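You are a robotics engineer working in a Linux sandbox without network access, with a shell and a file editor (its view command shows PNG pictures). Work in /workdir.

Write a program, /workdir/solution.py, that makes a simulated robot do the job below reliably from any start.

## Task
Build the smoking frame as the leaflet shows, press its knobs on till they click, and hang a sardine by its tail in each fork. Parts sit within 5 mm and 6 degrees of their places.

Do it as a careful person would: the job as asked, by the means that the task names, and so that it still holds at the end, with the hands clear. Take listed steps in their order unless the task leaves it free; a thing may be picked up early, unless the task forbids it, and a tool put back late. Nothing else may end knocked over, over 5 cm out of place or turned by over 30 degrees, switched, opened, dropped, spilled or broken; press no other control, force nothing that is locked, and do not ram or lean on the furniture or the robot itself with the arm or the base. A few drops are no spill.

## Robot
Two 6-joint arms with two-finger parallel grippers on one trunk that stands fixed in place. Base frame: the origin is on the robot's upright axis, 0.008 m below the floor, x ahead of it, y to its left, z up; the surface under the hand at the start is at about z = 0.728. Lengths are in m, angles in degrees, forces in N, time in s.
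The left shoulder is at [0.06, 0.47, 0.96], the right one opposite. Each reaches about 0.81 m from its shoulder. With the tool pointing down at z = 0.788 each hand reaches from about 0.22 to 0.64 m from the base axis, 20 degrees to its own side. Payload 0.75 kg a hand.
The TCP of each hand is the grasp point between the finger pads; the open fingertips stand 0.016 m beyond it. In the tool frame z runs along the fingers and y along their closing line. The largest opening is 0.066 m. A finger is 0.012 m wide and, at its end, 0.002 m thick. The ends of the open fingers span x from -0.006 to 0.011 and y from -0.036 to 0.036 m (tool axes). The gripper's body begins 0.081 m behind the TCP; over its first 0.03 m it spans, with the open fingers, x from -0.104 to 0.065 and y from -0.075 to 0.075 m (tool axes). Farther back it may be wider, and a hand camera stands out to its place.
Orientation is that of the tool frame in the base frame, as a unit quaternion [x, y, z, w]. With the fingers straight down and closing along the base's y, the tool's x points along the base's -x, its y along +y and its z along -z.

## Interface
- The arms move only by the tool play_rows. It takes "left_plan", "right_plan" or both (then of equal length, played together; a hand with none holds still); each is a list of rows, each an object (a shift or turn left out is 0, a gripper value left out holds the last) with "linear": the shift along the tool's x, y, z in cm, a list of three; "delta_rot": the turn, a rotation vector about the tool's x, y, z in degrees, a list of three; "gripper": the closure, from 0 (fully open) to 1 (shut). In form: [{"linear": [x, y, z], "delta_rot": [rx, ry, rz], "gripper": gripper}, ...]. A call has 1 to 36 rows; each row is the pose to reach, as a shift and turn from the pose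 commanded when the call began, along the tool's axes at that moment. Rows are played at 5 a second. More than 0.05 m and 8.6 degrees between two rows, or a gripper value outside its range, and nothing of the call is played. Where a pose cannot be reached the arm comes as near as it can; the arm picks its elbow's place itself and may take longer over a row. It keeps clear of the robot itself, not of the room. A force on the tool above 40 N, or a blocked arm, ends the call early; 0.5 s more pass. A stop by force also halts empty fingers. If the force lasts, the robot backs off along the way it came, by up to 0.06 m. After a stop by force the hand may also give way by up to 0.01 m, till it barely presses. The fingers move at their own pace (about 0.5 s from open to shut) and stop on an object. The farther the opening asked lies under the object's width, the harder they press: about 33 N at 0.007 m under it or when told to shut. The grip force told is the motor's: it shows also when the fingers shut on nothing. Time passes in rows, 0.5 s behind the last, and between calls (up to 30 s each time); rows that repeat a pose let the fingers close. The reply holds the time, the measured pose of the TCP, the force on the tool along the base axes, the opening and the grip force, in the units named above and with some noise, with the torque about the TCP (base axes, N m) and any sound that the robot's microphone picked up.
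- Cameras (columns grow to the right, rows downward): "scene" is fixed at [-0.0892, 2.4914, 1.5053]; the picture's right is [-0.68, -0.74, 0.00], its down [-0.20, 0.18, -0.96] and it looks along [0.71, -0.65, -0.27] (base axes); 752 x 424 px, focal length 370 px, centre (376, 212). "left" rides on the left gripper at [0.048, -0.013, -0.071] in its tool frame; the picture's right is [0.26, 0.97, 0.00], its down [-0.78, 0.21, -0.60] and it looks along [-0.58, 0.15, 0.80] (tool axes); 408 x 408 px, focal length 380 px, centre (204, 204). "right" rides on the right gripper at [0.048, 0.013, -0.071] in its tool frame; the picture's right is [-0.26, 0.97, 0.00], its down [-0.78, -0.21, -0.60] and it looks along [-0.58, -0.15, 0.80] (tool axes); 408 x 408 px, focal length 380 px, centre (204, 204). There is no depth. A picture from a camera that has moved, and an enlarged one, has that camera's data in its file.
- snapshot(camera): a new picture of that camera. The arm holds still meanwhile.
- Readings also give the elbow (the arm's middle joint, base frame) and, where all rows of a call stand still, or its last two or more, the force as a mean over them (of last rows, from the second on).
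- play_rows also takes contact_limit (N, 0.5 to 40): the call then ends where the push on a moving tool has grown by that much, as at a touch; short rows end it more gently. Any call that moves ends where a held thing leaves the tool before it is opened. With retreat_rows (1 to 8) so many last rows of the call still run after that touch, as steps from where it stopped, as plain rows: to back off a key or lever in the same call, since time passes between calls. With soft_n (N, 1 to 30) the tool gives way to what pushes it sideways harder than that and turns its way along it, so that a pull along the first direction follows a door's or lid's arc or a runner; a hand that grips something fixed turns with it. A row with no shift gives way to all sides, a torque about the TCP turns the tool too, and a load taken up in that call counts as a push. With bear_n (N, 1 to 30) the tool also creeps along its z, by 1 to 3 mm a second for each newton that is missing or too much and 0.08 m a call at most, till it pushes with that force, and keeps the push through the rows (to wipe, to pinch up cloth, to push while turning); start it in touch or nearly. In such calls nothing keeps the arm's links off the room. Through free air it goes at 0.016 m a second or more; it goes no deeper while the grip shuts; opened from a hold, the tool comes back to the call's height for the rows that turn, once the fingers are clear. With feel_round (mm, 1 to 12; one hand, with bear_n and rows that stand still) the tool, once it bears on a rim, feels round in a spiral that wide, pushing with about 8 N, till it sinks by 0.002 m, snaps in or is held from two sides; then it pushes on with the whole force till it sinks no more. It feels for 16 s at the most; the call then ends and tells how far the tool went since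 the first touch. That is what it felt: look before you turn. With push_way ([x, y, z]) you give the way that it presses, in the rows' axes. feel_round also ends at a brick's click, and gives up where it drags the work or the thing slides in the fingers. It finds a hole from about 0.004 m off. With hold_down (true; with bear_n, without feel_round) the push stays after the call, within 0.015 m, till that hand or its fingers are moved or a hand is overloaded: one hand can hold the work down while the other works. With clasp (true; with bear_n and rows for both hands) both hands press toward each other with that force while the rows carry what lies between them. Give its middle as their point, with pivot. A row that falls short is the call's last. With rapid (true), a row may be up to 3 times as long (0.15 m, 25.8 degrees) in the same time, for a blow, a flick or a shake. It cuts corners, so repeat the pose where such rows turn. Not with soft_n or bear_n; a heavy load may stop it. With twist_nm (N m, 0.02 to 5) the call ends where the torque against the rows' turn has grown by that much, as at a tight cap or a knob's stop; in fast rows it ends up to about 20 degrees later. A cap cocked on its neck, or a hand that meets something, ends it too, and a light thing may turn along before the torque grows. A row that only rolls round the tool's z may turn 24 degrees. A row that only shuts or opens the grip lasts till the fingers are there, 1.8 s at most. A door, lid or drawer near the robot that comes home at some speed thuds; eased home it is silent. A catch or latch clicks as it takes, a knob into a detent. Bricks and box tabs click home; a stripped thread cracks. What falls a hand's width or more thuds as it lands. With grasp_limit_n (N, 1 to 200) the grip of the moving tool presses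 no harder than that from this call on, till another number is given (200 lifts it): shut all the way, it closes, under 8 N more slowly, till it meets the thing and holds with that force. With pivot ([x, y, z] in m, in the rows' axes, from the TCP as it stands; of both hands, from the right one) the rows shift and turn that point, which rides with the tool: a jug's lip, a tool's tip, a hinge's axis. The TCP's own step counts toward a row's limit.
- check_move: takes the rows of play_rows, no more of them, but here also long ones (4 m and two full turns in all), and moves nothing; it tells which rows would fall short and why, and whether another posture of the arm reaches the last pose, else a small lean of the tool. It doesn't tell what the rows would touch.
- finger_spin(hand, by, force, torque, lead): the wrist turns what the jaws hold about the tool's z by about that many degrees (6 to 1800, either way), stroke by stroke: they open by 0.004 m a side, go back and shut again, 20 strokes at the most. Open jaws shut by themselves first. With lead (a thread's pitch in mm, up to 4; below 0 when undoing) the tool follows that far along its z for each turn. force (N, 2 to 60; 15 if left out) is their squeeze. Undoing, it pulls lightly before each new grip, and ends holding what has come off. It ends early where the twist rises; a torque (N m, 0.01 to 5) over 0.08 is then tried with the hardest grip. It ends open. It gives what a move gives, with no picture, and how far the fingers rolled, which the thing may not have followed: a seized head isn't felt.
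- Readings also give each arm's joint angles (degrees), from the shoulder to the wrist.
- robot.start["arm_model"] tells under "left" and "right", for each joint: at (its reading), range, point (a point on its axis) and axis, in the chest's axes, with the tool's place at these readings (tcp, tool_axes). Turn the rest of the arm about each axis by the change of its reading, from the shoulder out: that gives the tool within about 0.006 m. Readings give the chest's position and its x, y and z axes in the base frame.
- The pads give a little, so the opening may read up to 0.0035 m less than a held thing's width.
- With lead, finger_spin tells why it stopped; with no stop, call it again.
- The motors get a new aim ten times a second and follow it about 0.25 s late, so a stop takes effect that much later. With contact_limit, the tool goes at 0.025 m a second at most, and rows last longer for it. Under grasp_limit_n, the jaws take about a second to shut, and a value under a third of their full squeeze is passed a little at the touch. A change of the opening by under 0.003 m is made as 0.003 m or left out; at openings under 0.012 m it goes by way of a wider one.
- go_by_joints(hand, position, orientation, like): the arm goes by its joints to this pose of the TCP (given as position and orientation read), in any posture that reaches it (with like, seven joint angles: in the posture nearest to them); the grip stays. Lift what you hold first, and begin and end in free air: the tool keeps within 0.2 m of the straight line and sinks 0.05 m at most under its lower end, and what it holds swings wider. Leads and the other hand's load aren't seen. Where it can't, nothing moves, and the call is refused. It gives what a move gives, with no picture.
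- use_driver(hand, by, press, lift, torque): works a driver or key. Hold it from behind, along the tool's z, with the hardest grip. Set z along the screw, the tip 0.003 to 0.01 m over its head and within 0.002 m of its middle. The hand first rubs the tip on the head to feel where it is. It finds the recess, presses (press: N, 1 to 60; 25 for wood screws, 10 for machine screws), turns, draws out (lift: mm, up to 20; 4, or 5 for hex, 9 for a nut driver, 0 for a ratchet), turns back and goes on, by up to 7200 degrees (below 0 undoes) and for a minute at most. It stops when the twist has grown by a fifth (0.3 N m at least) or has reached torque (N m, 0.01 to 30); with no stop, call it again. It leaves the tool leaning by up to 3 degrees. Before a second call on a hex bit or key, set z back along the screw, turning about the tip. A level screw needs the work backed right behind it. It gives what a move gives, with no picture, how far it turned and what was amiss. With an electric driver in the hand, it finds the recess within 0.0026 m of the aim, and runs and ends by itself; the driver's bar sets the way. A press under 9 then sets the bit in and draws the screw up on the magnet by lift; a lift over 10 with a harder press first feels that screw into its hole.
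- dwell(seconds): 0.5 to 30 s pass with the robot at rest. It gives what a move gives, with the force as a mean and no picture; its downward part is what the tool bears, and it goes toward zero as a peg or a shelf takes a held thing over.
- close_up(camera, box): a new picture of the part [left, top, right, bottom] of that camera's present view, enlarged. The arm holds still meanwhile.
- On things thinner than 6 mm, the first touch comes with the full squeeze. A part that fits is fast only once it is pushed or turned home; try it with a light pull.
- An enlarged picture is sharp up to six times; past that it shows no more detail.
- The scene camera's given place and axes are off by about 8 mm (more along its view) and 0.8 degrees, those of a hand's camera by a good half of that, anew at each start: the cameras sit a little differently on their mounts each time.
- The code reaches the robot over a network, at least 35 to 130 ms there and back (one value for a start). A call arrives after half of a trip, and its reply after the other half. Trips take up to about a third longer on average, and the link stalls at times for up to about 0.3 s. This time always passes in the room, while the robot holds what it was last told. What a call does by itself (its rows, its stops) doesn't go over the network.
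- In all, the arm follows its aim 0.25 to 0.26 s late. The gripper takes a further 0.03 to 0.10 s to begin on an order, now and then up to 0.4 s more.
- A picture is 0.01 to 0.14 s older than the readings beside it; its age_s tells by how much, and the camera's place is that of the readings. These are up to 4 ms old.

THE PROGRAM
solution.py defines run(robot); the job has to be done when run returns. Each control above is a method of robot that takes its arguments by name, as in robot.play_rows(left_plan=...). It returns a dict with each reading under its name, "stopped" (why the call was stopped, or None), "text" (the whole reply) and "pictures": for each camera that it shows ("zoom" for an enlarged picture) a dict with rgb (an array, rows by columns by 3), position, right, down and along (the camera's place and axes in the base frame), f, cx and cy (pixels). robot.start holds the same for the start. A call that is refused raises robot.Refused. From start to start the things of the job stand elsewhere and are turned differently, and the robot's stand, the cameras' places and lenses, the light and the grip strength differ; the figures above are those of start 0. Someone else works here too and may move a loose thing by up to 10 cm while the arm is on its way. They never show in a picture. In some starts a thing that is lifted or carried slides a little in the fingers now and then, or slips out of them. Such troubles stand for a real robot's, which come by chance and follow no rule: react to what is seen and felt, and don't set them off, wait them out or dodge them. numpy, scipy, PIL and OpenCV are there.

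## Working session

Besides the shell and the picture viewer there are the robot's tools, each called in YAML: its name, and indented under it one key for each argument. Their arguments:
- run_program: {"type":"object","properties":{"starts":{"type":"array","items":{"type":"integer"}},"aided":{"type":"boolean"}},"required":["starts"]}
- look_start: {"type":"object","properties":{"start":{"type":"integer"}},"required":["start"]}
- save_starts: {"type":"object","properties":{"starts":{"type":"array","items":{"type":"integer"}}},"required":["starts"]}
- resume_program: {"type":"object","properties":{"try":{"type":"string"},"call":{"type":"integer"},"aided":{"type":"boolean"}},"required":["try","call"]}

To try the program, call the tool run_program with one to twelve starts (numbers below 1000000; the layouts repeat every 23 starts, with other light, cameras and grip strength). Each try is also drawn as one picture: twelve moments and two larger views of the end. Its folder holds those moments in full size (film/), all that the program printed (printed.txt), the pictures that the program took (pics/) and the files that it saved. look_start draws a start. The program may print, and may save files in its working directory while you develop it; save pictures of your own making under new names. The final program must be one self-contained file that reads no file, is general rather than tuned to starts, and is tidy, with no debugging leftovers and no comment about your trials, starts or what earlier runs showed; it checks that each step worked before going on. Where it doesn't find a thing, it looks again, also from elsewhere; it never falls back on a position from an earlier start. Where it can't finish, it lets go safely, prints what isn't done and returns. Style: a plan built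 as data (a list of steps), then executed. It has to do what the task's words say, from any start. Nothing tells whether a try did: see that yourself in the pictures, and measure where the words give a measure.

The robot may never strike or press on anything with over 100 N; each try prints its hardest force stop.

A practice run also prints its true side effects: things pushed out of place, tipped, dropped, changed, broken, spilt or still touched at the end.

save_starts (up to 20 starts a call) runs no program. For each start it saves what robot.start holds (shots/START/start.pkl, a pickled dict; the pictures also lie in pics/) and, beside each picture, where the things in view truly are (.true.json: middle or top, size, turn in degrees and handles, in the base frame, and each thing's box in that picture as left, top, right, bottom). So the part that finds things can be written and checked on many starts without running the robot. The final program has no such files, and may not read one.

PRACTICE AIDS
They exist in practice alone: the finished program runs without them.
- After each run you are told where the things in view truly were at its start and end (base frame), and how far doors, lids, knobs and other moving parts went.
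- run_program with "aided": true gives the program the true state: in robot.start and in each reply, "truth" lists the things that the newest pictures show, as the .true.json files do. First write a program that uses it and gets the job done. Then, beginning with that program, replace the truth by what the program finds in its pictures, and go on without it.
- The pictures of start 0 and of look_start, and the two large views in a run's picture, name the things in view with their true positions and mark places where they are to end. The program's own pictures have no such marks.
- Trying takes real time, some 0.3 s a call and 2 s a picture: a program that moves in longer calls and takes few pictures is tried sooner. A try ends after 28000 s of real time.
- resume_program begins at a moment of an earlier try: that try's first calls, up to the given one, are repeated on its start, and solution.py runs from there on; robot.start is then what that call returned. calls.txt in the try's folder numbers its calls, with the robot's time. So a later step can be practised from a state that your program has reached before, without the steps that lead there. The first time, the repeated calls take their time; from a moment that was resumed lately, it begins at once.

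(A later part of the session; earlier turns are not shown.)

View /workdir/my/last.png

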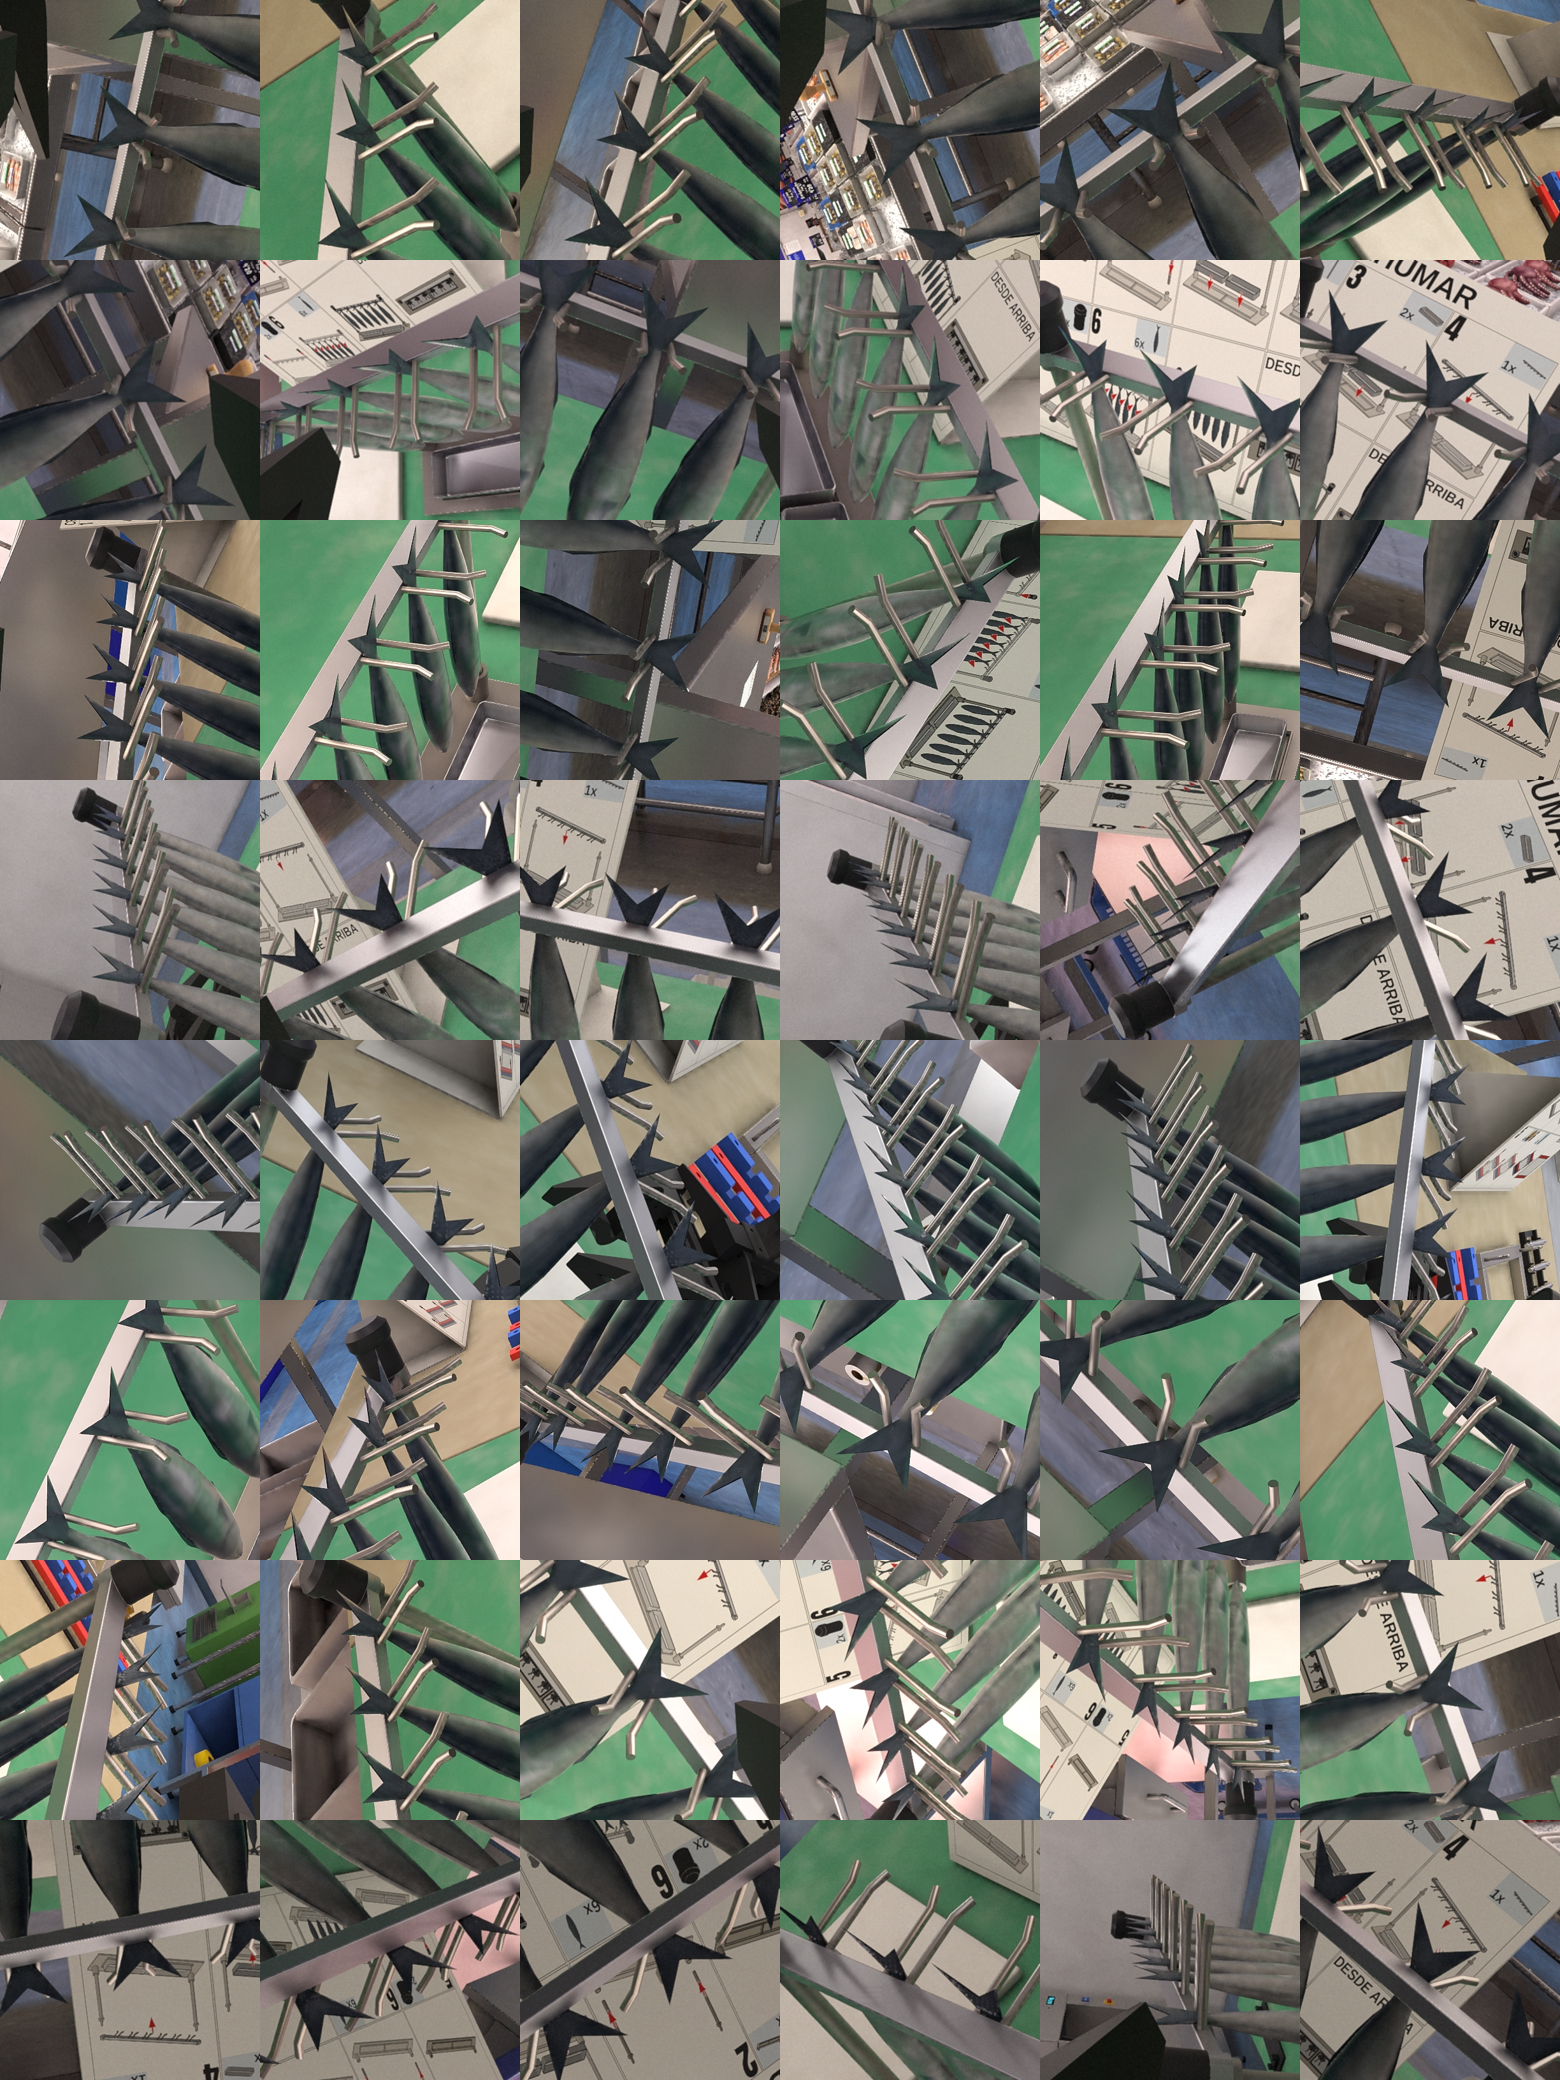

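run_program:
  starts: [510028,510029,733101,842217,120933,964408,377215,655542]

```text
start 510028: the program ran to its end; ended at 1953 s after 831 calls; force stops 0; side effects: none; picture: runs/075_start510028/film.png
truly, at the start (base frame, m): frame base middle [0.525, -0.001, 0.733], turned -92.0 degrees; frame post middle [0.316, 0.362, 0.733], turned -8.0 degrees; drip trough middle [0.409, 0.106, 0.727], turned -88.0 degrees; frame post middle [0.269, -0.334, 0.733], turned -171.0 degrees; drip trough middle [0.39, -0.115, 0.727], turned 78.0 degrees; fork bar middle [0.299, 0.002, 0.734], turned -93.0 degrees; brined sardine middle [0.467, 0.369, 0.734], turned 79.0 degrees; brined sardine middle [0.531, 0.353, 0.734], turned 74.0 degrees; brined sardine middle [0.595, 0.338, 0.734], turned 77.0 degrees; brined sardine middle [0.416, -0.348, 0.734], turned -92.0 degrees; brined sardine middle [0.554, -0.38, 0.734], turned 104.0 degrees; brined sardine middle [0.695, -0.335, 0.724], turned -75.0 degrees; lock knob middle [0.368, 0.276, 0.73], turned -92.0 degrees; lock knob middle [0.346, -0.265, 0.73], turned 147.0 degrees; bar rest middle [0.32, 0.0, 0.722], turned -93.0 degrees; post cradle middle [0.266, -0.322, 0.724], turned -81.0 degrees
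truly, at the end (base frame, m): frame base middle [0.49, -0.001, 0.733], turned -81.0 degrees; frame post middle [0.492, 0.192, 0.84], turned 171.0 degrees; drip trough middle [0.469, 0.082, 0.735], turned -81.0 degrees; frame post middle [0.548, -0.184, 0.84], turned 8.0 degrees; drip trough middle [0.493, -0.086, 0.735], turned 98.0 degrees; fork bar middle [0.496, 0.0, 0.938], turned -81.0 degrees; brined sardine middle [0.485, 0.145, 0.869], turned 149.0 degrees; brined sardine middle [0.503, 0.03, 0.869], turned 144.0 degrees; brined sardine middle [0.494, 0.088, 0.869], turned -103.0 degrees; brined sardine middle [0.529, -0.141, 0.869], turned -153.0 degrees; brined sardine middle [0.507, -0.027, 0.869], turned -151.0 degrees; brined sardine middle [0.516, -0.085, 0.869], turned 174.0 degrees; lock knob middle [0.49, 0.191, 0.957], turned 177.0 degrees; lock knob middle [0.546, -0.184, 0.957], turned 83.0 degrees

start 510029: the program ran to its end; ended at 1896 s after 846 calls; force stops 0; side effects: none; picture: runs/075_start510029/film.png
truly, at the start (base frame, m): frame base middle [0.535, -0.071, 0.729], turned -96.0 degrees; frame post middle [0.354, 0.329, 0.729], turned -5.0 degrees; drip trough middle [0.44, 0.065, 0.723], turned -93.0 degrees; frame post middle [0.276, -0.385, 0.729], turned 175.0 degrees; drip trough middle [0.409, -0.166, 0.723], turned -95.0 degrees; fork bar middle [0.328, -0.034, 0.73], turned -96.0 degrees; brined sardine middle [0.501, 0.308, 0.73], turned 95.0 degrees; brined sardine middle [0.567, 0.31, 0.73], turned 90.0 degrees; brined sardine middle [0.652, 0.325, 0.73], turned -110.0 degrees; brined sardine middle [0.414, -0.473, 0.73], turned -124.0 degrees; brined sardine middle [0.516, -0.425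, 0.73], turned -100.0 degrees; brined sardine middle [0.633, -0.4, 0.722], turned 84.0 degrees; lock knob middle [0.397, 0.229, 0.726], turned -90.0 degrees; lock knob middle [0.386, -0.307, 0.726], turned 29.0 degrees; brining board middle [0.517, -0.424, 0.716], turned -98.0 degrees; bar rest middle [0.349, -0.037, 0.718], turned -96.0 degrees
truly, at the end (base frame, m): frame base middle [0.535, -0.071, 0.729], turned -96.0 degrees; frame post middle [0.585, 0.115, 0.836], turned 155.0 degrees; drip trough middle [0.534, 0.016, 0.731], turned -96.0 degrees; frame post middle [0.547, -0.263, 0.836], turned 34.0 degrees; drip trough middle [0.517, -0.155, 0.731], turned -95.0 degrees; fork bar middle [0.542, -0.072, 0.934], turned -96.0 degrees; brined sardine middle [0.562, 0.013, 0.865], turned -152.0 degrees; brined sardine middle [0.567, 0.071, 0.865], turned 129.0 degrees; brined sardine middle [0.553, -0.044, 0.865], turned -160.0 degrees; brined sardine middle [0.538, -0.218, 0.865], turned -2.0 degrees; brined sardine middle [0.544, -0.16, 0.865], turned 165.0 degrees; brined sardine middle [0.545, -0.102, 0.866], turned 174.0 degrees; lock knob middle [0.583, 0.115, 0.953], turned -53.0 degrees; lock knob middle [0.545, -0.263, 0.953], turned 98.0 degrees
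the trough at -86 mm along the frame: the trough is not in the left hand

start 733101: the program ran to its end; ended at 2734 s after 1192 calls; force stops 0; side effects: none; picture: runs/075_start733101/film.png
truly, at the start (base frame, m): frame base middle [0.587, -0.523, 0.734], turned -19.0 degrees; frame post middle [0.245, -0.002, 0.733], turned -11.0 degrees; drip trough middle [0.373, -0.262, 0.727], turned -175.0 degrees; frame post middle [0.179, -0.77, 0.733], turned 172.0 degrees; drip trough middle [0.317, -0.512, 0.727], turned -102.0 degrees; fork bar middle [0.219, -0.38, 0.735], turned -96.0 degrees; brined sardine middle [0.421, -0.032, 0.734], turned -87.0 degrees; brined sardine middle [0.481, -0.081, 0.734], turned 85.0 degrees; brined sardine middle [0.547, -0.085, 0.734], turned 88.0 degrees; brined sardine middle [0.314, -0.76, 0.734], turned -96.0 degrees; brined sardine middle [0.379, -0.769, 0.734], turned -101.0 degrees; brined sardine middle [0.549, -0.772, 0.724], turned 87.0 degrees; lock knob middle [0.312, -0.074, 0.731], turned -68.0 degrees; post cradle middle [0.242, -0.014, 0.724], turned -101.0 degrees; brining board middle [0.481, -0.083, 0.72], turned -93.0 degrees
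truly, at the end (base frame, m): frame base middle [0.502, -0.412, 0.734], turned -61.0 degrees; frame post middle [0.621, -0.564, 0.841], turned 141.0 degrees; drip trough middle [0.453, -0.343, 0.735], turned 119.0 degrees; frame post middle [0.436, -0.232, 0.841], turned 7.0 degrees; drip trough middle [0.535, -0.494, 0.735], turned -61.0 degrees; fork bar middle [0.507, -0.409, 0.939], turned -61.0 degrees; brined sardine middle [0.587, -0.531, 0.87], turned 27.0 degrees; brined sardine middle [0.558, -0.48, 0.87], turned 15.0 degrees; brined sardine middle [0.528, -0.431, 0.87], turned 26.0 degrees; brined sardine middle [0.474, -0.328, 0.87], turned 35.0 degrees; brined sardine middle [0.502, -0.379, 0.87], turned 30.0 degrees; brined sardine middle [0.446, -0.277, 0.87], turned 38.0 degrees; lock knob middle [0.619, -0.565, 0.957], turned 162.0 degrees
the fork bar at +0 mm along the frame: stopped in row 8 (right hand): the held thing left the tool; the commanded pose is now the measured one
the fork bar at +0 mm along the frame: it has shifted in the hand
the fork bar at +0 mm along the frame: it has shifted in the hand
the fork bar at +0 mm along the frame: stopped in row 7 (right hand): the held thing left the tool; the commanded pose is now the measured one

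start 842217: the program ran to its end; ended at 2804 s after 1121 calls; force stops 0; side effects: none; picture: runs/075_start842217/film.png
truly, at the start (base frame, m): frame base middle [0.542, 0.298, 0.746], turned -92.0 degrees; frame post middle [0.333, 0.661, 0.746], turned -8.0 degrees; drip trough middle [0.427, 0.405, 0.74], turned -88.0 degrees; frame post middle [0.286, -0.035, 0.746], turned -171.0 degrees; drip trough middle [0.407, 0.185, 0.74], turned 78.0 degrees; fork bar middle [0.317, 0.301, 0.747], turned -93.0 degrees; brined sardine middle [0.484, 0.669, 0.747], turned 79.0 degrees; brined sardine middle [0.548, 0.653, 0.747], turned 74.0 degrees; brined sardine middle [0.612, 0.637, 0.747], turned 77.0 degrees; brined sardine middle [0.433, -0.049, 0.747], turned -92.0 degrees; brined sardine middle [0.571, -0.081, 0.747], turned 104.0 degrees; brined sardine middle [0.713, -0.035, 0.737], turned -75.0 degrees; lock knob middle [0.385, 0.576, 0.743], turned -92.0 degrees; lock knob middle [0.363, 0.034, 0.743], turned 147.0 degrees; post cradle middle [0.283, -0.023, 0.737], turned -81.0 degrees; bar rest middle [0.337, 0.3, 0.735], turned -93.0 degrees
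truly, at the end (base frame, m): frame base middle [0.542, 0.298, 0.746], turned -92.0 degrees; frame post middle [0.579, 0.487, 0.853], turned -161.0 degrees; drip trough middle [0.529, 0.212, 0.748], turned 88.0 degrees; frame post middle [0.567, 0.108, 0.853], turned -43.0 degrees; drip trough middle [0.535, 0.385, 0.748], turned 88.0 degrees; fork bar middle [0.549, 0.298, 0.951], turned -92.0 degrees; brined sardine middle [0.564, 0.443, 0.882], turned 138.0 degrees; brined sardine middle [0.561, 0.327, 0.882], turned 157.0 degrees; brined sardine middle [0.557, 0.211, 0.882], turned -162.0 degrees; brined sardine middle [0.555, 0.153, 0.882], turned -141.0 degrees; brined sardine middle [0.562, 0.385, 0.882], turned 110.0 degrees; brined sardine middle [0.555, 0.27, 0.883], turned -155.0 degrees; lock knob middle [0.565, 0.108, 0.97], turned -103.0 degrees; lock knob middle [0.577, 0.487, 0.97], turned -141.0 degrees

start 120933: the program ran to its end; ended at 3256 s after 1437 calls; force stops 0; side effects: none; picture: runs/075_start120933/film.png
truly, at the start (base frame, m): frame base middle [0.697, -0.435, 0.748], turned -19.0 degrees; frame post middle [0.356, 0.086, 0.748], turned -11.0 degrees; drip trough middle [0.483, -0.174, 0.742], turned -175.0 degrees; frame post middle [0.289, -0.682, 0.748], turned 172.0 degrees; drip trough middle [0.427, -0.424, 0.742], turned -102.0 degrees; fork bar middle [0.33, -0.292, 0.749], turned -96.0 degrees; brined sardine middle [0.531, 0.057, 0.749], turned -87.0 degrees; brined sardine middle [0.591, 0.007, 0.749], turned 85.0 degrees; brined sardine middle [0.657, 0.003, 0.749], turned 88.0 degrees; brined sardine middle [0.425, -0.671, 0.749], turned -96.0 degrees; brined sardine middle [0.49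, -0.681, 0.749], turned -101.0 degrees; brined sardine middle [0.659, -0.684, 0.739], turned 87.0 degrees; lock knob middle [0.423, 0.014, 0.745], turned -68.0 degrees; lock knob middle [0.365, -0.56, 0.745], turned -92.0 degrees; bar rest middle [0.35, -0.294, 0.737], turned -96.0 degrees; post cradle middle [0.352, 0.074, 0.739], turned -101.0 degrees
truly, at the end (base frame, m): frame base middle [0.585, -0.396, 0.748], turned -43.0 degrees; frame post middle [0.745, -0.502, 0.855], turned -150.0 degrees; drip trough middle [0.643, -0.461, 0.75], turned 138.0 degrees; frame post middle [0.466, -0.245, 0.855], turned 26.0 degrees; drip trough middle [0.515, -0.345, 0.75], turned 137.0 degrees; fork bar middle [0.589, -0.391, 0.953], turned -43.0 degrees; brined sardine middle [0.575, -0.364, 0.884], turned -58.0 degrees; brined sardine middle [0.615, -0.406, 0.884], turned -150.0 degrees; brined sardine middle [0.657, 0.003, 0.749], turned 88.0 degrees; brined sardine middle [0.49, -0.285, 0.884], turned -15.0 degrees; brined sardine middle [0.532, -0.325, 0.884], turned -68.0 degrees; brined sardine middle [0.661, -0.442, 0.884], turned 145.0 degrees; lock knob middle [0.744, -0.503, 0.972], turned -54.0 degrees
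the sardine at +145 mm along the frame: no hand can bring it
the sardine at +145 mm along the frame: no hand can bring it
the sardine at +145 mm along the frame: no hand can bring it
the sardine at +145 mm along the frame: no hand can bring it
the sardine at +145 mm along the frame: no hand can bring it
the sardine at +145 mm along the frame: no hand can bring it
the sardine at +145 mm along the frame: no hand can bring it
the sardine at +145 mm along the frame: no hand can bring it
the sardine at +145 mm along the frame: no hand can bring it
the sardine at +145 mm along the frame: no hand can bring it
the sardine at +145 mm along the frame: no hand can bring it
the sardine at +145 mm along the frame: no hand can bring it
the sardine at +145 mm along the frame: no hand can bring it
the sardine at +145 mm along the frame: no hand can bring it
Giving up: Trouble('the sardine at +145 mm along the frame keeps failing')
Not done: the sardine at +145 mm along the frame
Not done: the return of the boards
Not done: the last look at the sardines

start 964408: the program ran to its end; ended at 2525 s after 1070 calls; force stops 0; side effects: none; picture: runs/075_start964408/film.png
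truly, at the start (base frame, m): frame base middle [0.605, -0.063, 0.735], turned -179.0 degrees; drip trough middle [0.368, 0.125, 0.729], turned -97.0 degrees; frame post middle [0.255, -0.376, 0.735], turned -175.0 degrees; drip trough middle [0.34, -0.121, 0.729], turned -92.0 degrees; fork bar middle [0.229, -0.017, 0.737], turned -85.0 degrees; brined sardine middle [0.327, 0.403, 0.736], turned -91.0 degrees; brined sardine middle [0.395, 0.415, 0.736], turned 94.0 degrees; brined sardine middle [0.506, 0.401, 0.729], turned 101.0 degrees; brined sardine middle [0.436, -0.437, 0.736], turned -78.0 degrees; brined sardine middle [0.471, -0.34, 0.736], turned -78.0 degrees; brined sardine middle [0.606, -0.378, 0.729], turned 129.0 degrees; lock knob middle [0.31, -0.277, 0.732], turned -104.0 degrees; brining board middle [0.47, -0.338, 0.722], turned -76.0 degrees; post cradle middle [0.253, -0.363, 0.726], turned -85.0 degrees; brining board middle [0.401, 0.345, 0.722], turned -85.0 degrees
truly, at the end (base frame, m): frame base middle [0.494, -0.09, 0.735], turned -150.0 degrees; frame post middle [0.345, -0.212, 0.842], turned 83.0 degrees; drip trough middle [0.562, -0.038, 0.737], turned -149.0 degrees; frame post middle [0.673, -0.021, 0.842], turned 61.0 degrees; drip trough middle [0.413, -0.126, 0.737], turned 30.0 degrees; fork bar middle [0.497, -0.096, 0.94], turned -150.0 degrees; brined sardine middle [0.577, -0.062, 0.871], turned 63.0 degrees; brined sardine middle [0.527, -0.091, 0.871], turned -154.0 degrees; brined sardine middle [0.627, -0.032, 0.871], turned -22.0 degrees; brined sardine middle [0.427, -0.149, 0.871], turned -3.0 degrees; brined sardine middle [0.477, -0.12, 0.871], turned -130.0 degrees; brined sardine middle [0.375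, -0.175, 0.872], turned 150.0 degrees; lock knob middle [0.672, -0.02, 0.959], turned 106.0 degrees; lock knob middle [0.344, -0.211, 0.959], turned 51.0 degrees
the clearing of the frame's surroundings: stopped in row 7 (left hand): the held thing left the tool; the commanded pose is now the measured one

start 377215: the program ran to its end; ended at 2234 s after 995 calls; force stops 0; side effects: none; picture: runs/075_start377215/film.png
truly, at the start (base frame, m): frame base middle [0.535, -0.064, 0.742], turned -83.0 degrees; frame post middle [0.287, 0.284, 0.741], turned 6.0 degrees; drip trough middle [0.415, 0.023, 0.735], turned -87.0 degrees; frame post middle [0.327, -0.449, 0.741], turned -171.0 degrees; drip trough middle [0.415, -0.179, 0.735], turned -95.0 degrees; fork bar middle [0.315, -0.069, 0.743], turned -87.0 degrees; brined sardine middle [0.407, 0.289, 0.742], turned 94.0 degrees; brined sardine middle [0.494, 0.289, 0.742], turned 88.0 degrees; brined sardine middle [0.606, 0.302, 0.734], turned 91.0 degrees; brined sardine middle [0.47, -0.409, 0.742], turned -84.0 degrees; brined sardine middle [0.536, -0.406, 0.742], turned -89.0 degrees; brined sardine middle [0.75, -0.363, 0.732], turned 116.0 degrees; lock knob middle [0.352, 0.191, 0.739], turned -95.0 degrees; lock knob middle [0.384, -0.323, 0.739], turned -119.0 degrees; bar rest middle [0.335, -0.068, 0.73], turned -87.0 degrees; post cradle middle [0.288, 0.272, 0.732], turned -84.0 degrees
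truly, at the end (base frame, m): frame base middle [0.488, -0.057, 0.742], turned -96.0 degrees; drip trough middle [0.487, 0.029, 0.743], turned -96.0 degrees; frame post middle [0.497, -0.25, 0.849], turned -11.0 degrees; drip trough middle [0.47, -0.143, 0.743], turned -96.0 degrees; fork bar middle [0.496, -0.058, 0.947], turned -97.0 degrees; brined sardine middle [0.516, 0.027, 0.878], turned -10.0 degrees; brined sardine middle [0.523, 0.085, 0.878], turned -6.0 degrees; brined sardine middle [0.508, -0.03, 0.878], turned 4.0 degrees; brined sardine middle [0.49, -0.203, 0.878], turned -21.0 degrees; brined sardine middle [0.497, -0.146, 0.878], turned -1.0 degrees; brined sardine middle [0.5, -0.088, 0.878], turned 7.0 degrees; lock knob middle [0.539, 0.128, 0.965], turned -23.0 degrees; lock knob middle [0.496, -0.249, 0.965], turned -100.0 degrees
the sardine at -145 mm along the frame: stopped in row 5 (left hand): the held thing left the tool; the commanded pose is now the measured one

start 655542: the program ran to its end; ended at 1969 s after 869 calls; force stops 0; side effects: none; picture: runs/075_start655542/film.png
truly, at the start (base frame, m): frame base middle [0.476, 0.039, 0.73], turned -91.0 degrees; frame post middle [0.246, 0.377, 0.73], turned 6.0 degrees; drip trough middle [0.353, 0.16, 0.724], turned -91.0 degrees; frame post middle [0.266, -0.306, 0.73], turned 175.0 degrees; drip trough middle [0.358, -0.092, 0.724], turned -87.0 degrees; fork bar middle [0.265, 0.038, 0.731], turned -90.0 degrees; brined sardine middle [0.399, 0.404, 0.731], turned 89.0 degrees; brined sardine middle [0.465, 0.4, 0.731], turned 84.0 degrees; brined sardine middle [0.58, 0.333, 0.721], turned -95.0 degrees; brined sardine middle [0.425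, -0.394, 0.731], turned -130.0 degrees; brined sardine middle [0.543, -0.336, 0.731], turned -103.0 degrees; brined sardine middle [0.633, -0.337, 0.731], turned -124.0 degrees; lock knob middle [0.322, 0.311, 0.727], turned 118.0 degrees; lock knob middle [0.391, -0.248, 0.727], turned -64.0 degrees; bar rest middle [0.285, 0.038, 0.719], turned -90.0 degrees; post cradle middle [0.266, -0.293, 0.721], turned -95.0 degrees
truly, at the end (base frame, m): frame base middle [0.476, 0.039, 0.73], turned -91.0 degrees; drip trough middle [0.467, 0.124, 0.732], turned -92.0 degrees; drip trough middle [0.463, -0.046, 0.732], turned -91.0 degrees; fork bar middle [0.483, 0.039, 0.935], turned -91.0 degrees; brined sardine middle [0.494, 0.068, 0.866], turned -17.0 degrees; brined sardine middle [0.497, 0.183, 0.866], turned 25.0 degrees; brined sardine middle [0.496, 0.125, 0.866], turned 104.0 degrees; brined sardine middle [0.488, -0.048, 0.866], turned -139.0 degrees; brined sardine middle [0.49, -0.106, 0.866], turned -5.0 degrees; brined sardine middle [0.493, 0.01, 0.866], turned -21.0 degrees
the trough at -86 mm along the frame: it sits askew
```

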